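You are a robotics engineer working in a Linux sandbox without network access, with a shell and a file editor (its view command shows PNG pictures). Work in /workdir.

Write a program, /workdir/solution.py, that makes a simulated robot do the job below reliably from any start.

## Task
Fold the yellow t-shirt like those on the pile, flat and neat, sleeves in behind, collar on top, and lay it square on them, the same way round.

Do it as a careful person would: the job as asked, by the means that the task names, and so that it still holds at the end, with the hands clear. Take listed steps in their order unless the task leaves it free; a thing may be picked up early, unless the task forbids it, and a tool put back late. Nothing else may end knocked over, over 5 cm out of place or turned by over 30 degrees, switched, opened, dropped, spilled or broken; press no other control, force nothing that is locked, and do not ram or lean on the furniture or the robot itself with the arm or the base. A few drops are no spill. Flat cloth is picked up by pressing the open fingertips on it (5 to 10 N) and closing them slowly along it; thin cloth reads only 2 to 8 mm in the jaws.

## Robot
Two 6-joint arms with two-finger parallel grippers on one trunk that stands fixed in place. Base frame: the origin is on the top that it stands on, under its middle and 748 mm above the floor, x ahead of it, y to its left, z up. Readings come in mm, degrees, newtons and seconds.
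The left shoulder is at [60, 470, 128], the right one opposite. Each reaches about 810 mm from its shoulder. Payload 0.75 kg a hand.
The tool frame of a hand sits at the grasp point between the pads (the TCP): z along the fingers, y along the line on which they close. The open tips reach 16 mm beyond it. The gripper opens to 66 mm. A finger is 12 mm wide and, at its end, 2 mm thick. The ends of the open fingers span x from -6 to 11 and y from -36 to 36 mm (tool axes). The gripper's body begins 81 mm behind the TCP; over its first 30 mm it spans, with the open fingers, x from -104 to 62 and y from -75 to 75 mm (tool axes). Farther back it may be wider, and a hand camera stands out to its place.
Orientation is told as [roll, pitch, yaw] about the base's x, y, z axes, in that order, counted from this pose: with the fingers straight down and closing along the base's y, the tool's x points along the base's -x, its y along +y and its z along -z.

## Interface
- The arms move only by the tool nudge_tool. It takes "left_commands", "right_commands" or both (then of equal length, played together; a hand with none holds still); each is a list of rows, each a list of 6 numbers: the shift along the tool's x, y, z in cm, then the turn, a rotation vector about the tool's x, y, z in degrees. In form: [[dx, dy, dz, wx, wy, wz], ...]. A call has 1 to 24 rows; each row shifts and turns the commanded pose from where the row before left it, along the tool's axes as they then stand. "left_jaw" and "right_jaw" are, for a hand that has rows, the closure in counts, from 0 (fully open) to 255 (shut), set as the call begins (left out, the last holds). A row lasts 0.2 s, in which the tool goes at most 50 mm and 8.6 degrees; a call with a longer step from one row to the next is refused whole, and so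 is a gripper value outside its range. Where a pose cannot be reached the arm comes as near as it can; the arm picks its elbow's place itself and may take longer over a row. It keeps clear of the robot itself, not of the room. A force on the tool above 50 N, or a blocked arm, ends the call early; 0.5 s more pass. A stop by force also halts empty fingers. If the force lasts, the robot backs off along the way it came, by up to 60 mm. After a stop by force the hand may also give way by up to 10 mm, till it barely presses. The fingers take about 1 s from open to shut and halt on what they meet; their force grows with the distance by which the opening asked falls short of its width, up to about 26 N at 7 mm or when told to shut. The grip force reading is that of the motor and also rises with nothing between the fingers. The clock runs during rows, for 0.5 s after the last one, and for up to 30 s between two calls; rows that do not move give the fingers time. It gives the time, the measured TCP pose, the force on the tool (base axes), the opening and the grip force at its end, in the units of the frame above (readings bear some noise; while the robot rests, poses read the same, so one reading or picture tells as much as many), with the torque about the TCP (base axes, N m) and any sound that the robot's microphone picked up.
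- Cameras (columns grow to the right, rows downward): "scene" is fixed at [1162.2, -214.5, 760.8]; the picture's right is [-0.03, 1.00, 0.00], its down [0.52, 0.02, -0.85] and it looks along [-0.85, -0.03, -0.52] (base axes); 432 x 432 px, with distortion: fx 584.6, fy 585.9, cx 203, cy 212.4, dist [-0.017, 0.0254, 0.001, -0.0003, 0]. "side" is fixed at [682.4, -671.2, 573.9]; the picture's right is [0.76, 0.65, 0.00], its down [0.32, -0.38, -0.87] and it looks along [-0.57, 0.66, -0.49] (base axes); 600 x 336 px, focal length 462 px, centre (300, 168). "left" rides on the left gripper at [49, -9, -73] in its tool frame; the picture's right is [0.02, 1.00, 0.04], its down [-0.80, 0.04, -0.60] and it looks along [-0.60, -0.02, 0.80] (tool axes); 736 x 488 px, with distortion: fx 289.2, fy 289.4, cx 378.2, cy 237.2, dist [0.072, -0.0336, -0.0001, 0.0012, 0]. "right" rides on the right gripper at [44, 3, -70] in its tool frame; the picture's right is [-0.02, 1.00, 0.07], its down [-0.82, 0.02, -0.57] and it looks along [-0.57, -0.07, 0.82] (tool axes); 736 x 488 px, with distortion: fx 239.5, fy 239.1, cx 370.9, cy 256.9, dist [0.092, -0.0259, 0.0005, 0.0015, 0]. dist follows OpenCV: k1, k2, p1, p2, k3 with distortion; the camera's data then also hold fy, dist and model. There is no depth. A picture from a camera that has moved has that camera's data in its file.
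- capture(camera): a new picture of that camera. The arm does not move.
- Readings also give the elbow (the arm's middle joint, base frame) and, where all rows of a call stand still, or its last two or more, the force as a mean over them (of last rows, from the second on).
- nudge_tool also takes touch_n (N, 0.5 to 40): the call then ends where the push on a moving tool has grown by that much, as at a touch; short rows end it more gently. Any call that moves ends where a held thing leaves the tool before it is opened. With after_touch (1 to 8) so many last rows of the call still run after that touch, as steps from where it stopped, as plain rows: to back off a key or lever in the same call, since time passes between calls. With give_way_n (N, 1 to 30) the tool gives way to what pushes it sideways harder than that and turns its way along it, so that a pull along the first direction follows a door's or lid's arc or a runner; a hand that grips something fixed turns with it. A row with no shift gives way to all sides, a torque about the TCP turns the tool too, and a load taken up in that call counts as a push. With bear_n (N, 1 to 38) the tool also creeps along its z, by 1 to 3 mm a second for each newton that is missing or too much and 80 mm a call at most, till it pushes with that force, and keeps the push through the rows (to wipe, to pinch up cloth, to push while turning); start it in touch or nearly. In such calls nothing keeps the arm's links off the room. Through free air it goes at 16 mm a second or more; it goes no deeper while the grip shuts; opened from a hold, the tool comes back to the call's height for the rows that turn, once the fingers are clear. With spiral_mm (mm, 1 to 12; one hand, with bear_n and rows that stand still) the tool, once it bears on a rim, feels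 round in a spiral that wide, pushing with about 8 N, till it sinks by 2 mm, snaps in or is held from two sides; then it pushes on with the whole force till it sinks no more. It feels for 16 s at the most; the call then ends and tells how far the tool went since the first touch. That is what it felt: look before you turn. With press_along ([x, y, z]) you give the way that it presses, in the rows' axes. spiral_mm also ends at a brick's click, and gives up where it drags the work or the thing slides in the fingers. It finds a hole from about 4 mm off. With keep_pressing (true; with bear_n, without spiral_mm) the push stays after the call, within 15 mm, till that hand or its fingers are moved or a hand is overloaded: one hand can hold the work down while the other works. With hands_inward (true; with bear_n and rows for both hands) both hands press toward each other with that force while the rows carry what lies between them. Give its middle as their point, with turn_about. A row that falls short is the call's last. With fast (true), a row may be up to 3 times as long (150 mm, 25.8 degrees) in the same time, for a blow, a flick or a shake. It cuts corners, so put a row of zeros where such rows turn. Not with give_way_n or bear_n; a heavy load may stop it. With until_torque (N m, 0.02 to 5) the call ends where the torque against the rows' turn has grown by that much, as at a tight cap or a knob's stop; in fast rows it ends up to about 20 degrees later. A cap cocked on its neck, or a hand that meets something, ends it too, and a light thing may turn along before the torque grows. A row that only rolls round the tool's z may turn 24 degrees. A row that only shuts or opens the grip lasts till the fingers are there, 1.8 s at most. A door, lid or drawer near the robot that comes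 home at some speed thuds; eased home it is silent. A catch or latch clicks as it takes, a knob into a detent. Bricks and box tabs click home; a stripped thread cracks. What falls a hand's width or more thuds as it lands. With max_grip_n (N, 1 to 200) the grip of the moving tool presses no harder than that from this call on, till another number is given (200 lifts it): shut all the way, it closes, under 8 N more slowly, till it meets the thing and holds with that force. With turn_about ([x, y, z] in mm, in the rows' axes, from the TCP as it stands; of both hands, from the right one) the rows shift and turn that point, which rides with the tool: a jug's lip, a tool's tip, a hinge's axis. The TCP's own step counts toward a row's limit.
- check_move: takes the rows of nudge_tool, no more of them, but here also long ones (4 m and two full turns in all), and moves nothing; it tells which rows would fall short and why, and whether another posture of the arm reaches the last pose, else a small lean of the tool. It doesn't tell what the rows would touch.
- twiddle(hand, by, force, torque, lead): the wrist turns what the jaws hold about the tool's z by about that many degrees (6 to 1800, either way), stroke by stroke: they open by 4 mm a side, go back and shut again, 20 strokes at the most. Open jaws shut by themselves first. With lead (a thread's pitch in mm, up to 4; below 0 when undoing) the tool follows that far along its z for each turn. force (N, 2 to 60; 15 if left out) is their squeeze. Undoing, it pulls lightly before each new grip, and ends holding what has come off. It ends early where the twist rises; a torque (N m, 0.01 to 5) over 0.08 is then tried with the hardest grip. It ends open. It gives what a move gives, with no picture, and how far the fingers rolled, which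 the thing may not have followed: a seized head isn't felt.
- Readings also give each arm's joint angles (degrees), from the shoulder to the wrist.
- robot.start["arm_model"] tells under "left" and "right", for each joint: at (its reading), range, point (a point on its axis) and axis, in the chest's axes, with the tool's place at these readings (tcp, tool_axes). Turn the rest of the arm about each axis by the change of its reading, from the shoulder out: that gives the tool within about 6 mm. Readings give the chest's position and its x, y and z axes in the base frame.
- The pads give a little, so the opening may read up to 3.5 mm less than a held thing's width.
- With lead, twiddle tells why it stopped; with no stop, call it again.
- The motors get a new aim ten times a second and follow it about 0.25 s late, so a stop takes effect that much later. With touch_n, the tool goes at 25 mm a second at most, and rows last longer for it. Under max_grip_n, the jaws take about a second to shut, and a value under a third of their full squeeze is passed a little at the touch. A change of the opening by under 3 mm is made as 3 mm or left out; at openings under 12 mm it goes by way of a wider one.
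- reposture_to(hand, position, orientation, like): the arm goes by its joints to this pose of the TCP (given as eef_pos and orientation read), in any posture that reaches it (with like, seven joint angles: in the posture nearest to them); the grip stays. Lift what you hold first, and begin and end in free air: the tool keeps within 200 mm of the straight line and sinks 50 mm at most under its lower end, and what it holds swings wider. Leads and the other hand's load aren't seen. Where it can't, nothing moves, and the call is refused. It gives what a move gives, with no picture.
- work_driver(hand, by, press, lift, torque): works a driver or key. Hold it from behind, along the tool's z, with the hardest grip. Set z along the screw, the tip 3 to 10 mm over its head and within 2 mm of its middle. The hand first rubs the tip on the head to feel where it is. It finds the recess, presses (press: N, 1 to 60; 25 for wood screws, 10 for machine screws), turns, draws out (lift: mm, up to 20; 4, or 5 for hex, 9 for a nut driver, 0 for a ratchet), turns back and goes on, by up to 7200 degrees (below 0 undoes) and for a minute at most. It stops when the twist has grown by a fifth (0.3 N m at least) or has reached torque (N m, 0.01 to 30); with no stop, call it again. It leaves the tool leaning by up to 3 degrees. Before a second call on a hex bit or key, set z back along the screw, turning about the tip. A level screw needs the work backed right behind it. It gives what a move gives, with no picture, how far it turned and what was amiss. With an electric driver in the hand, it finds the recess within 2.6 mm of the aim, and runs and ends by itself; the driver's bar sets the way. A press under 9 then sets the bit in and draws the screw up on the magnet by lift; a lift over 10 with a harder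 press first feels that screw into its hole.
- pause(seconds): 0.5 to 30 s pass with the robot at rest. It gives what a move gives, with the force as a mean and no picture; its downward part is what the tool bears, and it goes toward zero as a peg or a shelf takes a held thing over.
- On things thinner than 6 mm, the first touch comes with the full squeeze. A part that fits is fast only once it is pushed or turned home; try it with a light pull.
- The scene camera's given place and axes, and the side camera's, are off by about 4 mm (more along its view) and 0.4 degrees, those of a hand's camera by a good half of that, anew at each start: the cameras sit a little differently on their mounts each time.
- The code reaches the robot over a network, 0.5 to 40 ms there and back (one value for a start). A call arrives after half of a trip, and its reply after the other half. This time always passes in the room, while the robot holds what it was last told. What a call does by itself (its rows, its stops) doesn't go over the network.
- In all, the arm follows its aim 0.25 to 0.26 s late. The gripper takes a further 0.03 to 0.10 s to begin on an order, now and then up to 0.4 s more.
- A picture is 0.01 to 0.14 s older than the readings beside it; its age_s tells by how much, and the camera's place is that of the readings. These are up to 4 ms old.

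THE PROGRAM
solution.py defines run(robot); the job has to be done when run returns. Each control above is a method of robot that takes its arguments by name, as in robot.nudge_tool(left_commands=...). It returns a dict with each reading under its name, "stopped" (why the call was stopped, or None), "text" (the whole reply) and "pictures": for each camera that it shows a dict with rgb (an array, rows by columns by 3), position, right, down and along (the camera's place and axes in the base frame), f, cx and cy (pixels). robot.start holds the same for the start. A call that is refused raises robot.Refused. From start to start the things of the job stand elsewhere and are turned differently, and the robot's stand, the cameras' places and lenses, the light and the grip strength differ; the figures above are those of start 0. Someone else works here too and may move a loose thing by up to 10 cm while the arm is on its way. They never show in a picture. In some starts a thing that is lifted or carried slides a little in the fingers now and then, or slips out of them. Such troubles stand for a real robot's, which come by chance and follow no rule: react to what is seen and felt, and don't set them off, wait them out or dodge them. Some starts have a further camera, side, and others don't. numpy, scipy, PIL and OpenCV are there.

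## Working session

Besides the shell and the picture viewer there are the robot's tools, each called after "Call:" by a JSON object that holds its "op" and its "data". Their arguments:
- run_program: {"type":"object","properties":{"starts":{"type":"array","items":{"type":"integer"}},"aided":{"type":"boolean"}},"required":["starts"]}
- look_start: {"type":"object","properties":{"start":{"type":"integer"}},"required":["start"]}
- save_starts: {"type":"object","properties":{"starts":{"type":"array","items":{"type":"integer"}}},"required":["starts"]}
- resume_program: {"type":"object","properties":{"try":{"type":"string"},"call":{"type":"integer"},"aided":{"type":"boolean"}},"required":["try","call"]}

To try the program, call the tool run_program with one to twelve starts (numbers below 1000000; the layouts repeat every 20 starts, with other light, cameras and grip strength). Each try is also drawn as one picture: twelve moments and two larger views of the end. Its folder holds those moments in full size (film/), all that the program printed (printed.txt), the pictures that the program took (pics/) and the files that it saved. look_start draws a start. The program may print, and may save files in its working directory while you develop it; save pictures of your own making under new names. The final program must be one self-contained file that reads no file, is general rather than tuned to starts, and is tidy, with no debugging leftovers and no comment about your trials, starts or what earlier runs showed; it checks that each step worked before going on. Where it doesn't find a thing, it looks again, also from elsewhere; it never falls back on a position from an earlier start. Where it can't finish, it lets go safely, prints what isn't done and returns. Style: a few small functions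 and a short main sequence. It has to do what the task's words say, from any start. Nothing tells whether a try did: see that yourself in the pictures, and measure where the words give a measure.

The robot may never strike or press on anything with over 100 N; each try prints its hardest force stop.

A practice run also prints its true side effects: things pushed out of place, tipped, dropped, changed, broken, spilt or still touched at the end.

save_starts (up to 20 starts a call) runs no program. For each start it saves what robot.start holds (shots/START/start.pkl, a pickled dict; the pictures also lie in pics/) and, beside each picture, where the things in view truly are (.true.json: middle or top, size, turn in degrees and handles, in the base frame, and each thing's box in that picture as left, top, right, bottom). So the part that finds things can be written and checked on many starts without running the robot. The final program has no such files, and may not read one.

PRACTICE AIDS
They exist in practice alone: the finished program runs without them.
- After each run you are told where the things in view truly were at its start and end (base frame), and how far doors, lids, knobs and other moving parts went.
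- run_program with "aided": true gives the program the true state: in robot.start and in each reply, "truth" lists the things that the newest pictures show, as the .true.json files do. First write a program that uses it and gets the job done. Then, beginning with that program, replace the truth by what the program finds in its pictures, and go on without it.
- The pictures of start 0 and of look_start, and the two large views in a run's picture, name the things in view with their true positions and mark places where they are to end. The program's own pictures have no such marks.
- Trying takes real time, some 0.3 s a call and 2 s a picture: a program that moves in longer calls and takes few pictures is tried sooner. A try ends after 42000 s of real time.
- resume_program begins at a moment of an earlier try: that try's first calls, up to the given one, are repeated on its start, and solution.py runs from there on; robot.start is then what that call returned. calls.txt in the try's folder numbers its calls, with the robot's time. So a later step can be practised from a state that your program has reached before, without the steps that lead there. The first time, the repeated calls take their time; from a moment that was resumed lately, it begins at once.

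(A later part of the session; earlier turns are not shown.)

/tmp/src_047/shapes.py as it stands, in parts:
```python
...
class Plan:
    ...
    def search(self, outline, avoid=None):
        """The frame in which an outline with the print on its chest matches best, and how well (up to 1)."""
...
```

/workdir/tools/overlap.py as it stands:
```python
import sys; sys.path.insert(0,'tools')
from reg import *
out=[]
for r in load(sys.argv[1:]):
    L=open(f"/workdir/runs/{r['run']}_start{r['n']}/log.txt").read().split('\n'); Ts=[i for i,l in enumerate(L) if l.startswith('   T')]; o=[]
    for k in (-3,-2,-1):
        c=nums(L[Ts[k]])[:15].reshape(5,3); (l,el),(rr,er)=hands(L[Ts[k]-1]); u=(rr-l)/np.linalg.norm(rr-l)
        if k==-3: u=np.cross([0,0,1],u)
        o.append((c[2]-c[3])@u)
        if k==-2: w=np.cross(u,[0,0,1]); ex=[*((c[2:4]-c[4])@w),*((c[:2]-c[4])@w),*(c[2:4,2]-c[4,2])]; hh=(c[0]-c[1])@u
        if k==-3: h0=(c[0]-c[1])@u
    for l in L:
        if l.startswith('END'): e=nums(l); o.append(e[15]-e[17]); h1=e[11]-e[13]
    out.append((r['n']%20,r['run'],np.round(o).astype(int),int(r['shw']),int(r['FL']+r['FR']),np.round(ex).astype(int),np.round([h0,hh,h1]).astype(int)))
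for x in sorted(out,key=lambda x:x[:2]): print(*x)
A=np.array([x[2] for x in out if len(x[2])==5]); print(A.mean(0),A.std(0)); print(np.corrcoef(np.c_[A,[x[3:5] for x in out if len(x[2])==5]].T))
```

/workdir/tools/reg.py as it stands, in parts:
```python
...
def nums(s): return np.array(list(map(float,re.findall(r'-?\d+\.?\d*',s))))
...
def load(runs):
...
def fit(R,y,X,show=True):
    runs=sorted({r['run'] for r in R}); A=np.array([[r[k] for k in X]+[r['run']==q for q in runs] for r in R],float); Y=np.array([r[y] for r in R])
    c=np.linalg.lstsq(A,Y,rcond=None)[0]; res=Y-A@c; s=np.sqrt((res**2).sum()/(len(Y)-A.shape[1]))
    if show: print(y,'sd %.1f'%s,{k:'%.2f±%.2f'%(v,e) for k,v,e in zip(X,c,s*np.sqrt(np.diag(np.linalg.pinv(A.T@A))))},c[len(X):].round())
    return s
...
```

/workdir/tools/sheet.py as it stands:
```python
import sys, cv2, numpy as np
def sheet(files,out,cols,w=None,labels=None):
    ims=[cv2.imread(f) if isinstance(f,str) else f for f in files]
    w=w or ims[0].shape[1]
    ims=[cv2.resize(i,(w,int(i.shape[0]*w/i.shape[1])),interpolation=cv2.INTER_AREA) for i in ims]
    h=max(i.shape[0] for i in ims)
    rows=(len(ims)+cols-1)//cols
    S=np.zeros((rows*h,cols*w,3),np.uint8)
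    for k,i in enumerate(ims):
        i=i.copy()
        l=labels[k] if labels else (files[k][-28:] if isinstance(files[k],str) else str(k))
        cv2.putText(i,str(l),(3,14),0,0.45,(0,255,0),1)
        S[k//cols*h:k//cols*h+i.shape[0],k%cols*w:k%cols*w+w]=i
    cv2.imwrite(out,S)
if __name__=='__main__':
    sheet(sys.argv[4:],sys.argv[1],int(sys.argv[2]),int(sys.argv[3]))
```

```bash
cd /workdir && python3 tools/final.py 055 | cut -c1-100; python3 tools/overlap.py 055 | head -11;  python3 tools/flare.py 036 055 | sed -n '2,3p'
```

```text
1102 size 168 x 194 vs pile +1 x +5 edges c +10 f -5 l +0 r +1 widths [155.5 156.5 150.5] fill 0.83 
1110 size 167 x 187 vs pile -1 x -1 edges c +9 f -10 l -3 r +2 widths [165.5 156.5 148.5] fill 0.87 
1213 size 171 x 189 vs pile +3 x +4 edges c -4 f +8 l -5 r +8 widths [157.5 167.  148.5] fill 0.86 
1216 size 173 x 203 vs pile +3 x +14 edges c +11 f +2 l +0 r +3 widths [118.5 170.  156.5] fill 0.83
1219 size 177 x 209 vs pile +6 x +19 edges c +18 f +0 l +10 r -4 widths [165.5 170.  149. ] fill 0.8
1221 size 167 x 194 vs pile -6 x +3 edges c +0 f +3 l -7 r +1 widths [156.5 160.5 148.5] fill 0.87 
1304 size 182 x 202 vs pile +10 x +14 edges c +17 f -3 l +8 r +2 widths [180.5 168.  148. ] fill 0.8
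1305 size 179 x 227 vs pile +10 x +34 edges c +26 f +8 l +10 r +0 widths [152.5 171.5 149.5] fill 0.
1312 size 184 x 204 vs pile +12 x +16 edges c +15 f +1 l +8 r +4 widths [174. 171. 143.] fill 0.79 
1317 size 199 x 203 vs pile +26 x +12 edges c +3 f +9 l +11 r +15 widths [197.5 174.5 154. ] fill 0.
1 055 [110  76  83  84  92] 159 163 [ -1 -35 -50 -41  60  34] [41 32 29]
2 055 [6 9 4 5 6] 148 168 [-26 -24 -77 -35  35  55] [13 25 23]
4 055 [108  66  70  70  68] 161 182 [ -9 -16 -28 -31  38  31] [14 49 57]
5 055 [67 25 23 23 23] 155 178 [-44 -47 -74 -55  41  53] [44 42 65]
10 055 [-20 -17 -24 -22 -24] 151 167 [ 19  26 -12 -20  45  72] [10 12 31]
12 055 [38 28 27 26 27] 147 178 [-38 -30 -59 -63  50  37] [21 67 83]
13 055 [107  59  65  68  70] 163 173 [ -5 -38 -30 -51  52  42] [49 68 94]
16 055 [94 76 80 81 77] 156 175 [-10 -23 -37 -37  63  50] [67 42 55]
17 055 [78 42 45 44 46] 174 191 [ -2 -16 -31 -25  29  29] [15 23 40]
19 055 [94 70 71 70 72] 157 178 [ -9 -23 -34 -25  63  35] [15 44 42]
[68.2 43.4 44.4 44.9 45.7] [43.39 29.99 34.08 33.96 34.93]
036 {'shw': '164±5', 'midw': '157±7', 'hemw': '158±8', 'wt': '178±11', 'FW': '183±8', 'wl': '150±8', 'flare': '18±7', 'pat': '3±4', 'gap': '88±5'}
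055 {'shw': '157±8', 'midw': '147±5', 'hemw': '150±9', 'wt': '162±14', 'FW': '175±8', 'wl': '137±10', 'flare': '18±7', 'pat': '4±3', 'gap': '86±6'}/workdir/tools/reg.py:36: RuntimeWarning: divide by zero encountered in scalar divide
  c=np.linalg.lstsq(A,Y,rcond=None)[0]; res=Y-A@c; s=np.sqrt((res**2).sum()/(len(Y)-A.shape[1]))
```

View /workdir/view/b.png

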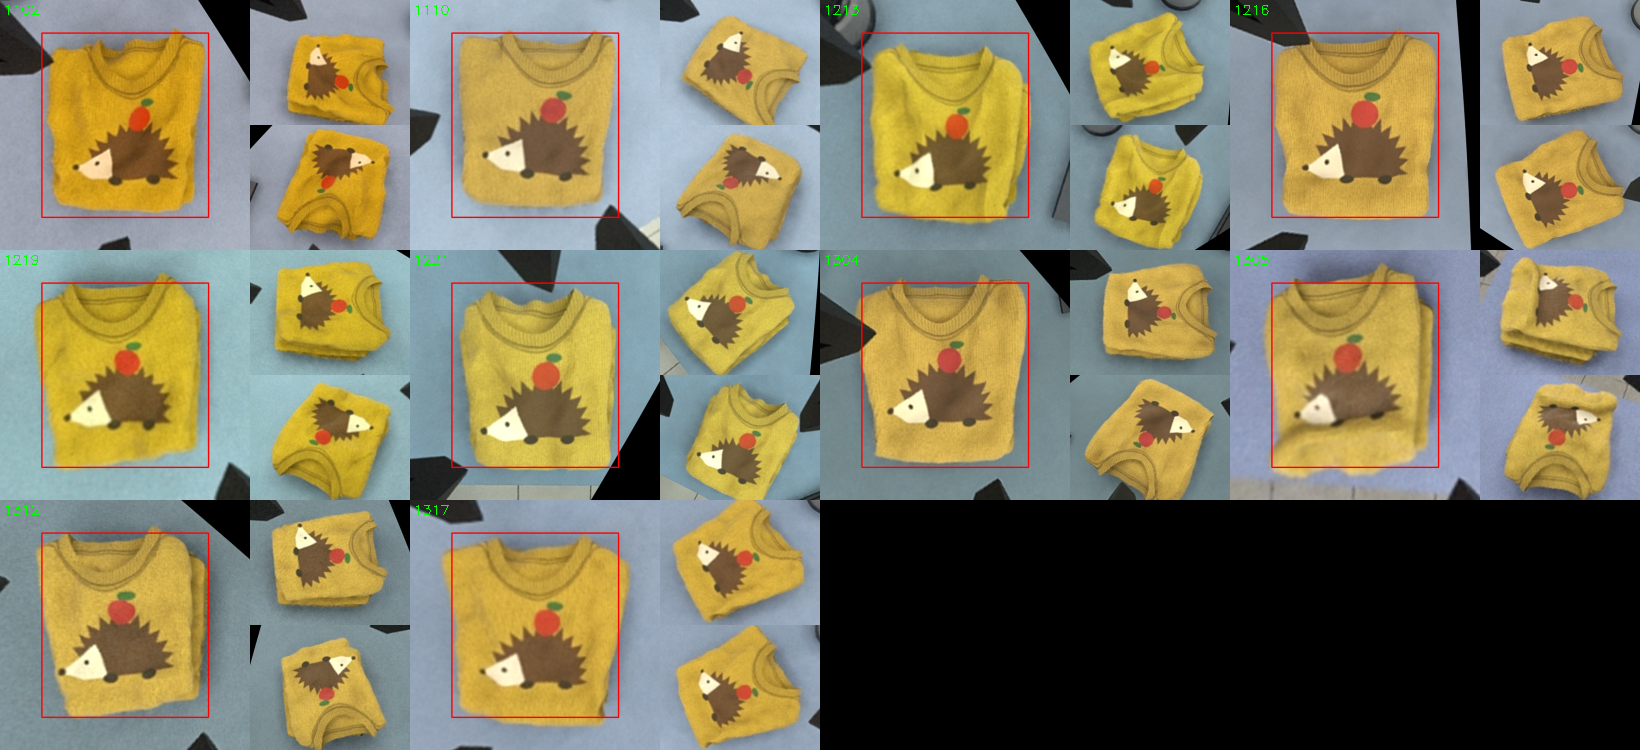

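```bash
cd /workdir && cat > tools/wid2.py <<'EOF'
import sys; sys.path.insert(0,'tools')
from reg import *
def collect(runs):
  R=[]
  for r in load(runs):
    L=open(f"/workdir/runs/{r['run']}_start{r['n']}/log.txt").read().split('\n')
    e=nums([l for l in L if l.startswith('edges 1')][-1]); il=[i for i,l in enumerate(L) if l.startswith('line')]
    if len(e)<6 or abs(r['top'])>40 or len(il)!=2: continue
    r.update(l0=e[3],l1=e[4],l2=e[5],pr=e[2],FW=r['FL']+r['FR'])
    for tag,i0,s in (('A',il[0],1),('B',il[1],-1)):
        ln=nums(L[i0]); r[tag+'0'],r[tag+'2']=abs(ln[1]),abs(ln[3]); it=min(i for i in range(i0,len(L)) if L[i].startswith('   T'))
        g=re.findall(r'\((-?\d+),(-?\d+)\) (\S+) (\S+?)\]',[l for l in L[i0:it] if l.startswith('close')][0]); g=np.array(g,float); spots=g[:,0]+1j*g[:,1]
        u=(spots[1]-spots[0])/abs(spots[1]-spots[0]); out=1j*u*s
        for k,h in enumerate('lr'):
            P=[re.search(h+r' \[([^\]]*)\] e \[([^\]]*)\] \d+ Fz (\S+) w (\S+)',l) for l in L[i0:it]]; P=[(nums(m[1]),nums(m[2]),float(m[3]),float(m[4])) for m in P if m]
            pin=[p for p in P if p[3]<15 and p[0][2]<10 and abs(complex(*p[0][:2])-spots[k])<2]
            r[tag+h+'n']=len(pin); p=pin[-1]; r[tag+h+'e']=(complex(*p[1][:2])/out).real; r[tag+h+'w']=p[3]; r[tag+h+'F']=p[2]
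            r[tag+h+'tw']=(g[k,2]-np.angle(u,deg=True)+90)%180-90; r[tag+h+'ti']=g[k,3]
            q=P[-1]; r[tag+h+'le']=(complex(*q[1][:2])/out).real; r[tag+h+'lz']=q[0][2]+q[1][2]-p[0][2]-p[1][2]; r[tag+h+'lw']=q[3]
        r[tag+'x'],r[tag+'y'],r[tag+'ang']=spots[1].real,spots[1].imag,np.angle(u,deg=True)
        if s<0:
            c=nums(L[it])[:15].reshape(5,3); q=c[:,0]+1j*c[:,1]; r['neckB']=((spots[1]-q[4])/out).real; r['ovl']=-((q[2]-q[3])/out).real
            f=nums([l for l in L[i0:it] if l.startswith('felt')][0]); r['fl'],r['fr']=f
    R.append(r)
  return R
def step(R,y,feats,X=()):
    X=list(X); s=fit(R,y,X,False); print('--',y,'sd %.1f'%s)
    while True:
        t,k=min((fit(R,y,X+[k],False),k) for k in feats if k not in X)
        if t>s*0.97: break
        s=t; X.append(k)
    fit(R,y,X)
if __name__=='__main__':
  R=collect(sys.argv[1:]); print(len(R))
  for r in R:
    if r['run']==sys.argv[-1]: print(r['n'],{k:round(float(r[k])) for k in 'l0 l1 l2 B2 Bre Brle Brlz Brw Brn neckB ovl shw midw hemw'.split()})
  FA=[k for k in R[0] if k[0]=='A']; FB=[k for k in R[0] if k[0]=='B']+'l0 l1 l2 pr fl fr'.split()
  step(R,'l2',FA); step(R,'l0',FA); step(R,'shw',FB,['l2','B2']); step(R,'shw',FB+['neckB','ovl'],['l2','B2']); step(R,'midw',FB,['l1','B2'])
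EOF
python3 tools/wid2.py 026 027 031 032 033 036 055 | tr -d "'"
```

```text
Traceback (most recent call last):
  File "/workdir/tools/wid2.py", line 34, in <module>
    R=collect(sys.argv[1:]); print(len(R))
  File "/workdir/tools/wid2.py", line 23, in collect
    f=nums([l for l in L[i0:it] if l.startswith('felt')][0]); r['fl'],r['fr']=f
           ~~~~~~~~~~~~~~~~~~~~~~~~~~~~~~~~~~~~~~~~~~~~~^^^
IndexError: list index out of range
```

```bash
cd /workdir && ls && wc -l src/*.py && cat src/task.py
```

```text
build.sh
exp.sh
lib0.py
log.txt
pics
runs
shots
solution.py
src
src_old
start0
tools
view
   58 src/dbg.py
   26 src/exp.py
   16 src/exp2.py
   16 src/head.py
  271 src/motion.py
    2 src/opts.py
  100 src/shapes.py
  514 src/task.py
  129 src/vision.py
 1132 total
# ---------------------------------------------------------------- the work place

PLATES = np.array([165 - 365j, -170 - 365j, -170 - 575j, 165 - 575j])
SPREAD, ONE_SIDE_IN, STRIP = range(3)
CURL = 22.5


class Shirt(NamedTuple):
    plan: Plan
    frame: Frame
    stage: int


class Grip(NamedTuple):
    spot: complex
    yaw: float
    tilt: float

    def pose(self, height):
        return xyz(self.spot, height), attitude(self.yaw, self.tilt)

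    def heel(self):
        """How far the corner of a tilted fingertip reaches below its middle."""
        return 8.5 * abs(spin(self.tilt).imag)


class Landing(NamedTuple):
    """The fingers' tilt and lean, their place from the pile's folded edge, and how much farther out the right hand grips."""
    tilt: float
    lean: float
    end: complex
    outward: float


class Bench:
    """The arms and what they have found out about the table and the pile."""

    def __init__(self, robot):
        self.robot, self.arms = robot, Arms(robot, self.floor)
        self.table, self.pile_top, self.pile = 0.0, 60.0, None
        self.half_width = self.pile_end = self.pile_print = self.known_table = self.shirt_spot = None

    def floor(self, spots):
        if self.pile is None:
            return self.pile_top + 60
        local = self.pile.local(spots) - 300
        outside = np.maximum(abs(local.real) - 100, abs(local.imag) - 90)
        return np.interp(outside, [15, 45], [self.pile_top + 5, self.table])

    def picture(self, hand):
        picture = self.robot.capture(camera=hand)["pictures"][hand]
        return dbg_view(View(hand, picture, *self.arms.reading(hand)), picture) #DBG
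        return View(hand, picture, *self.arms.reading(hand))

    def look(self, hand, spot, height, shots):
        """Views of a spot, one for each (offset of the camera, wrist angle, distance)."""
        views = []
        for shot in shots:
            self.arms.travel({hand: viewpoint(hand, xyz(spot, height), self.floor, *shot)})
            views.append(self.picture(hand))
        return views

    def plan(self, views, height):
        return Plan(views, self.arms.errors, height)

    def locate(self):
        """Look round till the shirt and the pile are seen; return their rough frames and the views."""
        views = []
        for x, y in ((300, 200), (450, 100), (200, 330), (450, 350)):
            for hand, side in zip(HANDS, (1, -1)):
                views += self.look(hand, x + 1j * side * y, 0, [(0, -90 * side, 520), (0, 90 * side, 520)])
            shirt, shirt_score = self.plan(views, 0).search(SHIRT)
            pile, pile_score = self.plan(views, 45).search(FOLDED, avoid=shirt.at(SHIRT))
            dbg('coarse', shirt, shirt_score, pile, pile_score) #DBG
            if min(shirt_score, pile_score) > 0.4:
                return shirt, pile, views
        raise Setback("the shirt and the pile were not both found")

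    def survey(self):
        """Find the shirt and the pile, and calibrate the arms on the shirt's outline."""
        for _ in range(3):
            shirt, pile, views = self.locate()
            for hand, side in (("right", -1), ("left", 1)):
                views += self.look(hand, shirt.at(220), 0, [(150 + 100j * side, 110 * side, 470), (-80j * side, 35 * side, 380),
                                                            (-170, -35 * side, 500), (230j * side, -110 * side, 450)])
            errors, height, misfit = calibrate(
                views, lambda spots: (beyond(shirt.at(SHIRT), spots) < 45) & (beyond(pile.at(FOLDED), spots) > 40))
            dbg('calib', errors, height, misfit) #DBG
            if misfit < 2:
                self.arms.errors, self.table, self.pile, self.shirt_spot = errors, height - 3, pile, shirt.at(220)
                self.known_table = np.r_[shirt.at(SHIRT), pile.at(FOLDED), PLATES]
                return
        raise Setback("the views of the shirt do not agree")

    def find_print(self, views, frame):
        """The middle of a shirt's print, and the height at which the views agree on it."""
        heights = self.table + np.arange(15.0, 160)
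        patch = frame.at(np.dot([1, 1j], combinations(np.arange(222, 360, 3), np.arange(-69, 70, 3))))
        labels = sum(view.labels(self.arms.errors, xyz(patch, heights[:, None])) for view in views)
        best = (labels ** 2).sum(1).argmax()
        return np.average(patch, weights=(labels[best] < 0) + 1e-9), heights[best]

    def pile_views(self):
        return self.look("left", self.pile.at(300), self.pile_top, [(120j, -45, 400), (0, 0, 400), (-120j, 45, 400)])

    def measure_pile(self):
        """The place, height and size of the pile's top shirt; its print gives the height in stereo."""
        shirt = self.shirt_spot + 130 * spin(np.arange(0, 360, 45))
        for _ in range(3):
            middle, views = self.pile.at(300), self.pile_views()
            pile, score = self.plan(views, self.pile_top - 6).search(FOLDED, avoid=shirt)
            if score < 0.5:
                continue
            self.pile_print, self.pile_top = self.find_print(views, pile)
            plan = self.plan(views, self.pile_top - 6)
            self.pile = plan.fit(pile, *border(FOLDED))
            points, normals = border(FOLDED)
            gaps = plan.edge(self.pile, points, normals, 20)
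            self.half_width = 84 + np.nanmean(gaps[abs(normals.imag) > 0.99])
            self.pile_end = 207 - np.nanmedian(gaps[normals.real < -0.99])
            dbg_plan('pile', plan, self.pile, FOLDED, self.pile.at(303), score, self.pile_top, self.half_width, self.pile_end) #DBG
            if abs(self.pile.at(300) - middle) < 60 and np.isfinite(self.half_width + self.pile_end):
                return
        raise Setback("the pile was not found")

    def find_shirt(self, stages):
        """The shirt on the table and the one of these stages that it is in."""
        views = []
        for hand, wrists in (("right", (-90, 90)), ("right", (45, -45)), ("left", (-60, 60))):
            views += self.look(hand, self.shirt_spot, self.table, [(0, wrist, 520) for wrist in wrists])
            plan = self.plan(views, self.table + 7)
            found = [(*plan.search(self.outline(stage), avoid=self.pile.at(FOLDED)), stage) for stage in stages]
            frame, score, stage = max(found, key=lambda match: match[1])
            points, normals = border(self.outline(stage))
            if stage == ONE_SIDE_IN:
                frame = plan.fit(frame, points[points.imag < 70], normals[points.imag < 70])
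            seen = np.mean(plan.cloth(frame.at(points)) != 0)
            dbg_edges(plan, frame, stage) #DBG
            dbg_plan('shirt', plan, frame, self.outline(stage), stage, seen, np.round([100 * f[1] for f in found])) #DBG
            if score > 0.5:
                self.shirt_spot = frame.at(220)
                if seen > 0.98 or hand == "left":
                    return Shirt(plan, frame, stage)
        raise Setback("the shirt does not lie spread out on the table")

    def outline(self, stage):
        return trimmed(*[self.half_width] * stage)

    def crowding(self, spots):
        """By how much outlines overlap the pile or the robot's feet, or leave the known part of the table."""
        over = [30 - beyond(self.pile.at(FOLDED), spots), 70 - abs(spots), -0.5 * beyond(PLATES, spots),
                0.5 * (beyond(self.known_table, spots) - 35)]
        return np.maximum(over, 0).max(-1).sum(0)

    def best_grip(self, hand, spot, ridge, turn=0.0, other=None):
        """Cost and grip of the easiest pinch along a ridge from which the hand can still turn by that much."""
        twist, flip, tilt = combinations(np.arange(-30, 31, 10), (0, 180), np.arange(-30, 46, 7.5))
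        yaw = np.asarray(ridge)[..., None] + twist + flip
        tip, axes = xyz(np.asarray(spot)[..., None], self.table + 5), attitude(yaw, tilt)
        wrist = inverse(hand, tip, axes)[0][..., 5]
        cost = (sum(20 * strain(hand, tip + [0, 0, rise], axes, self.floor, other) for rise in (0, 45))
                + 5 * np.maximum(abs(wrist - turn) - 150, 0) + 0.1 * abs(wrist - turn / 2) + abs(tilt) + twist ** 2 / 12)
        best = cost.argmin(-1)
        return cost.min(-1), Grip(spot, ridge + (twist + flip)[best], tilt[best])

    def line_grips(self, spots, turn=0.0):
        """Grips for both hands along the line through their spots, with room between the arms."""
        ridge = np.angle(spots["right"] - spots["left"], deg=True)
        right = self.best_grip("right", spots["right"], ridge, turn)[1]
        balls, radii = arm_balls("right", xyz(right.spot, self.table + 25), attitude(right.yaw, right.tilt))
        dbg('cost', self.best_grip("left", spots["left"], ridge, turn, (balls, radii + 10))[0]) #DBG
        return {"left": self.best_grip("left", spots["left"], ridge, turn, (balls, radii + 10))[1], "right": right}

    def approach(self, plan, grips):
        """Bring the hands over their spots and make sure that the shirt still lies as in the plan."""
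        self.arms.travel({hand: grip.pose(self.table + 55) for hand, grip in grips.items()})
        self.arms.sent.update({hand: self.arms.reading(hand) for hand in grips if self.arms.lag(hand) > 18})
        patch = np.dot([1, 1j], combinations(np.arange(-140, 141, 5), np.arange(-140, 141, 5)))
        spots = np.concatenate([grip.spot + patch for grip in grips.values()])
        expected = np.fix(1.01 * plan.cloth(spots + 18 * spin(np.arange(0, 360, 45))[:, None]).mean(0))
        agreement = self.plan([self.picture(hand) for hand in grips], self.table + 10).cloth(spots) * expected
        agreement = agreement[(agreement != 0) & (beyond(self.pile.at(FOLDED), spots) > 40)]
        dbg('close look', np.mean(agreement < 0), grips) #DBG
        if (agreement < 0).sum() > 0.2 * len(agreement):
            raise Setback("the shirt is no longer where it was seen")

    def press(self, grips, opening, forces):
        """Lower the fingertips till they press on the cloth with these forces."""
        arms, forces = self.arms, dict(zip(HANDS, forces))
        give = {hand: softness(hand, grip.spot) for hand, grip in grips.items()}
        arms.follow({hand: [grip.pose(self.table + (3 if forces[hand] else 7) + grip.heel() - forces[hand] * give[hand])]
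                     for hand, grip in grips.items()}, 10, opening)
        for _ in range(3):
            lack = {hand: forces[hand] - arms.readings[hand + "_force"][2] for hand in grips if forces[hand]}
            if all(-6 < value < 2.5 for value in lack.values()):
                break
            arms.follow({hand: [arms.aim(hand, -np.clip(lack[hand] * give[hand], -6, 7))] for hand in lack})

    def lined_up(self, grips, opening):
        """Press once, and return the grips turned against the angle by which the yielding arms have missed their line."""
        self.press(grips, opening, (12, 12))
        left, right = (complex(*self.arms.tip(hand)[:2]) for hand in HANDS)
        miss = np.clip(np.angle((right - left) / (grips["right"].spot - grips["left"].spot), deg=True), -6, 6)
        dbg('miss', miss) #DBG
        middle = (grips["left"].spot + grips["right"].spot) / 2
        grips = {hand: grip._replace(spot=middle + (grip.spot - middle) * spin(-miss)) for hand, grip in grips.items()}
        self.arms.follow({hand: [grip.pose(self.table + 45)] for hand, grip in grips.items()}, 20)
        return grips

    def pinch(self, grips, opening, thickness):
        """Press the open fingertips on the cloth and close them along it; again and harder where they take too little."""
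        for force in (12, 15, 17):
            self.arms.set_fingers(grips, opening)
            self.press(grips, opening, (force, force))
            self.arms.set_fingers(grips, 0)
            grips = {hand: grip for hand, grip in grips.items() if self.arms.width(hand) < thickness}
            if not grips:
                return
            opening = min(opening + 6, 66)
        if min(map(self.arms.width, grips)) < 1:
            raise Setback("a pinch took no cloth")

    def feel_table(self, grips):
        """Correct the table's height by that of the fingertips which press on it."""
        heights = [self.arms.tip(hand)[2] - grip.heel() for hand, grip in grips.items()]
        dbg('felt', np.array(heights) - self.table) #DBG
        self.table += np.clip(np.mean(heights) - 3 - self.table, -8, 4)

    def paths(self, grips, keys, spread=1.0, curl=0.0, firmness=1.0):
        """Poses of both hands for keys of (spot between them, turn, height, lean, the lean's weight).

        With a positive lean the fingers point to the left of the line from the right hand to the left.
        """
        left, right = grips["left"].spot, grips["right"].spot
        keys = np.array([((left + right) / 2, 0, self.table + 4, 0, 0.1), *keys], complex)
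        steps = [np.linspace(a, b, 2 + int(np.linalg.norm((b - a)[:3] * [1, 3, 1]) / 45))[1:] for a, b in zip(keys, keys[1:])]
        middle, *rest = np.concatenate([keys[:1], *steps]).T
        turn, height, lean, weight = np.real(rest)
        paths, others, begun = {}, [None] * len(turn), np.minimum(np.arange(len(turn)) / 3, 1)
        for hand, grip in grips.items():
            tips = xyz(middle + (grip.spot - middle[0]) * spin(turn) * (1 + (spread - 1) * begun), height)
            way = np.sign((spin(grip.yaw) / (left - right)).real)
            wishes = [(0, grip.tilt + curl * share, way * value) for value, share in zip(lean, begun)]
            weights = [(50, 50, 50)] + [(4 * firmness, 1.5 * firmness, value) for value in weight[1:]]
            paths[hand] = list(zip(tips, lean_along(hand, tips, grip.yaw + turn, wishes, weights, self.floor, others)))
            others = [arm_balls(hand, *pose) for pose in paths[hand]]
        return {hand: path[1:] for hand, path in paths.items()}

    def carry(self, paths, step=32):
        self.arms.follow(paths, step)
        dbg_snap(self) #DBG
        if min(map(self.arms.width, paths)) < 1:
            raise Setback("the cloth slipped out of a hand")

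    def release(self, opening=26, distance=35):
        """Open the fingers, draw them back and lift them."""
        arms = self.arms
        rises = {hand: 2 + 20 * softness(hand, complex(*arms.aim(hand)[0][:2])) ** 2 for hand in HANDS}
        arms.follow({hand: [arms.aim(hand, rise)] for hand, rise in rises.items()}, max(rises.values()) / 4, opening)
        poses = {hand: arms.aim(hand) for hand in HANDS}
        arms.follow({hand: [(tip - distance * axes[:, 2] + [0, 0, rise], axes) for rise in (rises[hand], 40)]
                     for hand, (tip, axes) in poses.items()}, 20)

    def let_go(self):
        """Lower what the hands still hold as far as is safe, and release it."""
        if min(map(self.arms.width, HANDS)) < 12:
            paths = {}
            for hand in HANDS:
                tip, axes = self.arms.aim(hand)
                tips = tip - np.linspace(0, 1, 12)[:, None] * [0, 0, max(0, tip[2] - self.floor(complex(*tip[:2])) - 30)]
                paths[hand] = [(tips[np.argmin(30 * strain(hand, tips, axes, self.floor) + tips[:, 2])], axes)]
            self.arms.follow(paths, 25)
            self.release()


# ---------------------------------------------------------------- the folds

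def fold_line(shirt, across, taper):
    """The spots for the left hand (at the hem) and the right (at the shoulder) on a line along the shirt.

    The line runs a little inward toward the hem, so that the lower half hides under the upper one.
    """
    spots = {}
    for hand, end, way in (("left", 1j * taper * across, -1), ("right", 372 + 1j * across, 1)):
        frame = shirt.plan.fit_near(shirt.frame, SHIRT, end - 26 * way - 26j) if shirt.stage == SPREAD else shirt.frame
        gaps = shirt.plan.edge(frame, end + 1j * np.arange(-8, 9, 4), way, 110)
        if np.isnan(gaps).all():
            raise Setback("the end of a fold line was not seen")
        spots[hand] = frame.at(end + way * (np.nanmedian(gaps) - 26))
    dbg('line', [shirt.frame.local(spot) for spot in spots.values()]) #DBG
    return spots


def turned_over(shirt):
    """A part of the left side that lies turned over: a frame on its crease that points to where it belongs, and its depth."""
    cells = np.arange(0, 400, 4)[:, None] + 1j * np.arange(0, 240, 4)
    whole, mark = (cv2.fillPoly(np.zeros(cells.shape), [np.int32(xyz(corners)[:, 1::-1] / 4)], 1) for corners in (SHIRT, PRINT))
    whole, cloth = ndimage.binary_erosion(whole, iterations=2), shirt.plan.cloth(shirt.frame.at(cells)) >= 0
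    parts, count = ndimage.label(whole & ~cloth & ~ndimage.binary_dilation(mark, iterations=3))
    part = max((parts == label for label in range(1, count + 2)), key=np.sum)
    crease, missing = cells[ndimage.binary_dilation(part) & whole & cloth], cells[part]
    dbg('missing', len(missing), len(crease)) #DBG
    if not 10 < len(crease) < len(missing) / 5:
        return None
    way = 1j * np.sqrt(((crease - crease.mean()) ** 2).sum())
    way *= np.sign(((missing.mean() - crease.mean()) / way).real) / abs(way)
    local = (missing - crease.mean()) / way
    foot = crease.mean() + 1j * way * np.average(local.imag, weights=local.real ** 2)
    dbg('flap', foot, np.angle(way, deg=True), local.real.max()) #DBG
    if local.real.max() < 55:
        return None
    return Frame(shirt.frame.at(foot), shirt.frame.angle + np.angle(way, deg=True)), local.real.max() + 10


def stroke_open(bench, shirt, crease, depth, clearance):
    """Hold the shirt down with one hand and brush the turned-over part outward with the other."""
    spots = {"right": crease.at(np.array([-depth - 100])), "left": crease.at(np.linspace(-depth - 5, 0.4 * depth, 5))}
    yaw, tilt = combinations(np.arange(0, 360, 15), np.arange(-37.5, 46, 7.5))
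    axes, grips, other = attitude(yaw, tilt), {}, None
    for hand, way in (("right", 1), ("left", -1)):
        tips = xyz(spots[hand], bench.table + np.array([[8], [55], [90]])).reshape(-1, 1, 3)
        best = np.argmin(strain(hand, tips, axes, bench.floor, other).sum(0) + 5 * (tilt < 0)
                         + 20 * np.linalg.norm(axes[..., 2] - attitude(crease.angle, 30 * way)[:, 2], axis=1))
        dbg(hand, strain(hand, tips, axes[best], bench.floor, other).ravel()) #DBG
        grips[hand], other = Grip(spots[hand][0], yaw[best], tilt[best]), arm_balls(hand, tips[0, 0], axes[best])
    bench.approach(shirt.plan, grips)
    bench.press(grips, 16, (0, 8))
    tips = xyz(spots["left"], bench.table + clearance + grips["left"].heel() + np.array([0, 0, 1, 8, 20]))
    bench.arms.follow({"left": [(tip, axes[best]) for tip in tips]}, 14)
    dbg_snap(bench) #DBG
    bench.release()


def folding_place(bench):
    """Where to lay the shirt with its first side tucked in, so that the arms can do all the folds."""
    x, y, angle = combinations(np.arange(195, 376, 18), np.arange(-240, -59, 18), np.arange(-135, -82, 7.5))
    frames = Frame(x + 1j * y - MIDDLE * spin(angle), angle)
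    cost = 10 * bench.crowding(frames.at(border(bench.outline(ONE_SIDE_IN))[0][::3, None]).T)
    for hand, along, way in (("left", 26, -1), ("right", 351, 1)):
        cost += bench.best_grip(hand, frames.at(along - 90j), angle)[0]
        for edge in (1, -1):
            tips = xyz(frames.at(along + 80j * edge), bench.table + 15)
            cost += 0.7 * np.min([strain(hand, tips, attitude(angle + flip, 0, roll * edge), bench.floor)
                                  for flip, roll in ((0, -40), (180, 40))], 0)
        cost += 20 * strain(hand, xyz(frames.at(MIDDLE + 12 + 50j * way), bench.table + np.array([[5], [60]])),
                            attitude(angle - 90 * way, 42), bench.floor).max(0)
    dbg('place', frames.at(MIDDLE)[cost.argmin()], frames.angle[cost.argmin()], cost.min()) #DBG
    return Frame(frames.origin[cost.argmin()], angle[cost.argmin()])


def tuck_left_side(bench, shirt):
    """Lift the shirt by a line along its left side, turn it and lay it down on the part beyond the line."""
    across = bench.half_width + 3.5
    spots, goal = fold_line(shirt, across, 0.89), folding_place(bench)
    line, start = spots["right"] - spots["left"], sum(spots.values()) / 2
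    angle = np.angle(line, deg=True)
    turn = wrap(goal.angle - angle + 90) - 90
    grips = bench.line_grips(spots, turn)
    keys = [(start - 1j * spin(angle) * back, share * turn, bench.table + height, 0, 0.1)
            for back, share, height in ((18, 0, 80), (78, 0.15, 300))]
    keys += [(goal.at(188 + 1j * (across - back)), turn, bench.table + height, lean, weight)
             for back, height, lean, weight in ((255, across + 258, 0, 0.1), (310, across + 222, 0, 0.1), (195, 150, 20, 0.3),
                                                (74, 36, 40, 2.5), (8, 14, 40, 0.5))]
    paths = bench.paths(grips, keys, spread=max(1, 315 / abs(line)) + 0.025, firmness=2)
    bench.approach(shirt.plan, grips)
    bench.pinch(grips, 54, 2.7)
    bench.carry(paths, 35)
    bench.release()


def tuck_right_side(bench, shirt):
    """Raise the right side by its fold line till the sleeve hangs free, and lay it back on the sleeve.

    Where the left fold fell too far in, the line is set farther out, so that the strip gets the pile's width.
    """
    left = shirt.plan.edge(shirt.frame, np.arange(160, 351, 10) + 1j * bench.half_width, 1j, 45)
    across = bench.half_width + 1 - 0.6 * np.mean(np.clip(np.nan_to_num(left, nan=-9), -17, 8))
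    spots = fold_line(shirt, -across, 0.945)
    angle = np.angle(spots["right"] - spots["left"], deg=True)
    grips = bench.line_grips(spots)
    bench.approach(shirt.plan, grips)
    bench.pinch(grips, 54, 2.7)
    bench.feel_table(grips)
    keys = [(sum(spots.values()) / 2 + 1j * spin(angle) * back, 0, bench.table + height, -lean, weight)
            for back, height, lean, weight in ((18, 50, 0, 0.1), (140, 170, 0, 0.1), (120, 115, 20, 0.3),
                                               (56, 40, 45, 1.5), (28, 23, 45, 2), (5, 17, 45, 2))]
    bench.carry(bench.paths(grips, keys, spread=1.0125), 30)
    bench.release()


def measure_strip(bench, shirt):
    """A frame on the middle line of the strip, with the collar where the outline has it, and the strip's half width."""
    plan, along = shirt.plan, np.arange(150.0, 351, 10)
    points, normals = border(bench.outline(STRIP))
    sides = abs(normals.imag) > 0.99
    frame = plan.fit(shirt.frame, points[sides], normals[sides], (15, 15))
    left, right = (np.nanmedian(plan.edge(frame, along + 1j * side * bench.half_width, 1j * side, 40)) for side in (1, -1))
    neck = np.nanmedian(plan.edge(frame, NECK + 1j * np.arange(-20, 21, 5), 1, 40))
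    dbg('strip', left, right, neck, frame.angle - shirt.frame.angle) #DBG
    if not np.isfinite(left + right + neck):
        raise Setback("the edges of the folded sides were not seen")
    return Frame(frame.at(neck + 0.5j * (left - right)), frame.angle), bench.half_width + (left + right) / 2


def best_landing(bench, half):
    """How to hold the strip over the pile with the hands that far from its middle, as the right arm's reach allows.

    The more the fingers point forward, the farther the fold falls ahead of them when they open.
    """
    tilt, lean, short, outward = combinations((37.5, 45), np.arange(-60, 46, 7.5), np.arange(0, 19, 3), np.arange(0, 19, 3))
    end = np.interp(lean, (-60, 45), (46, 21)) + short * (0.5 + 1j)
    tips = xyz(bench.pile.at(bench.pile_end + end + 1j * (half + outward)), bench.pile_top + 31)
    best = np.argmin(30 * strain("right", tips, attitude(bench.pile.angle - 90, tilt + CURL, lean), bench.floor)
                     + 3 * tilt - lean + 15 * short + 3 * outward)
    dbg('landing', tilt[best], lean[best], end[best], outward[best]) #DBG
    return Landing(tilt[best], lean[best], end[best], outward[best])


def way_to_pile(bench, fold, landing):
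    """Keys that peel the strip off the table by its fold, carry it to the pile and lay it down from the collar's end."""
    _, lean, end, outward = landing
    turn, top, early = wrap(bench.pile.angle - fold.angle) + 3, bench.pile_top, min(0, lean / 3)
    keys = [(fold.at(ahead), 0, bench.table + height, ahead / 3, 0.1) for ahead, height in ((18, 50), (90, 160), (81, 230))]
    keys.append((fold.at(-50), 0.15 * turn, top + 220, 0, 0.3))
    for back, height, share, weight in ((193, 218, 0, 0.3), (190, 195, 0, 0.3), (188, 168, 0, 0.3), (104, 112, 0.3, 0.3),
                                        (44 + end.real / 2, 58, 0.8, 0.5), (end.real, 31, 1, 3)):
        aside = end.imag + outward * (share - 0.5) + 4 + (1 - share) * np.interp(turn, (-80, -35), (-7, 2))
        spot = bench.pile.at(bench.pile_end + back + 1j * aside)
        keys.append((spot, turn, top + height, early + share * (lean - early), weight))
    return keys


def fold_onto_pile(bench, shirt):
    """Lift the strip by its middle and lay it on the pile with the lower half underneath."""
    frame, half_width = measure_strip(bench, shirt)
    half = max(38, 48 + 1.7 * (half_width - 84))
    landing = best_landing(bench, half)
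    fold = Frame(frame.at(bench.pile_end - 5 - min(landing.lean, 0) / 6 + 0.5j * landing.outward), frame.angle)
    grips = {hand: Grip(fold.at(1j * way * (half + landing.outward / 2)), fold.angle - 90 * way, landing.tilt)
             for hand, way in zip(HANDS, (-1, 1))}
    paths = bench.paths(grips, way_to_pile(bench, fold, landing), spread=1 + 3.5 / half, curl=CURL, firmness=4)
    hanging = max(index for index, (tip, _) in enumerate(paths["left"]) if tip[2] > bench.pile_top + 190)
    bench.approach(shirt.plan, grips)
    bench.pinch(bench.lined_up(grips, 64), 64, 5.4)
    bench.carry({hand: path[:hanging + 1] for hand, path in paths.items()})
    bench.carry({hand: bench.arms.against_sag(hand, path[hanging:]) for hand, path in paths.items()})
    bench.release(38, 55)


def pat_flat(bench):
    """Press the air out of the shirt on the pile with the open fingertips."""
    along, across, height = combinations((335, 280, 228), (-20, 20), (60, 13, 13, 60))
    tips = xyz(bench.pile.at(along + 1j * across), bench.pile_top + height)
    axes = min(attitude(bench.pile.angle + np.array([0, 180])), key=lambda way: strain("left", tips, way, bench.floor).sum())
    bench.arms.travel({"left": (tips[0], axes)})
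    bench.arms.follow({"left": [(tip, axes) for tip in tips]}, 14)


def fold_shirt(bench):
    """Look at the shirt and do the step that its state calls for, till it lies on the pile."""
    stages, strokes = {SPREAD}, 0
    for _ in range(10):
        try:
            bench.let_go()
            shirt = bench.find_shirt(stages)
            flap = shirt.stage == SPREAD and strokes < 3 and turned_over(shirt)
            if flap:
                strokes += 1
                stroke_open(bench, shirt, *flap, clearance=9 - 2 * strokes)
            elif shirt.stage == SPREAD:
                stages.add(ONE_SIDE_IN)
                tuck_left_side(bench, shirt)
            elif shirt.stage == ONE_SIDE_IN:
                stages.add(STRIP)
                tuck_right_side(bench, shirt)
            else:
                bench.measure_pile()
                return fold_onto_pile(bench, shirt)
        except Setback as setback:
            print("Setback:", setback)
            dbg('SETBACK', setback) #DBG
    raise Setback("the shirt is not folded onto the pile")


def check_pile(bench):
    """Make sure that the shirt lies face up and square on the pile."""
    views = bench.pile_views()
    spot, height = bench.find_print(views, bench.pile)
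    gaps = bench.plan(views, (bench.pile_top + height) / 2).edge(bench.pile, *border(FOLDED), 60)
    dbg('print', bench.pile.local(spot) - bench.pile.local(bench.pile_print), height - bench.pile_top, np.nanmax(gaps)) #DBG
    dbg_truth(bench); dbg_end(bench) #DBG
    if height < bench.pile_top + 8 or abs(spot - bench.pile_print) > 35:
        raise Setback("the shirt does not lie face up on the middle of the pile")
    if np.sum(gaps > 31) > 2:
        raise Setback("the shirt sticks out over the edge of the pile")


def run(robot):
    bench = Bench(robot)
    dbg_start(bench) #DBG
    try:
        bench.survey()
        bench.measure_pile()
        fold_shirt(bench)
        bench.look("left", bench.pile.at(300), bench.pile_top, [(0, 0, 400)]); dbg_truth(bench) #DBG
        pat_flat(bench)
        check_pile(bench)
    except (Setback, robot.Refused, ValueError) as setback:
        print("Not done:", setback)
    try:
        bench.let_go()
        bench.arms.travel({})
    except (Setback, robot.Refused) as setback:
        print("The hands are not parked:", setback)
```

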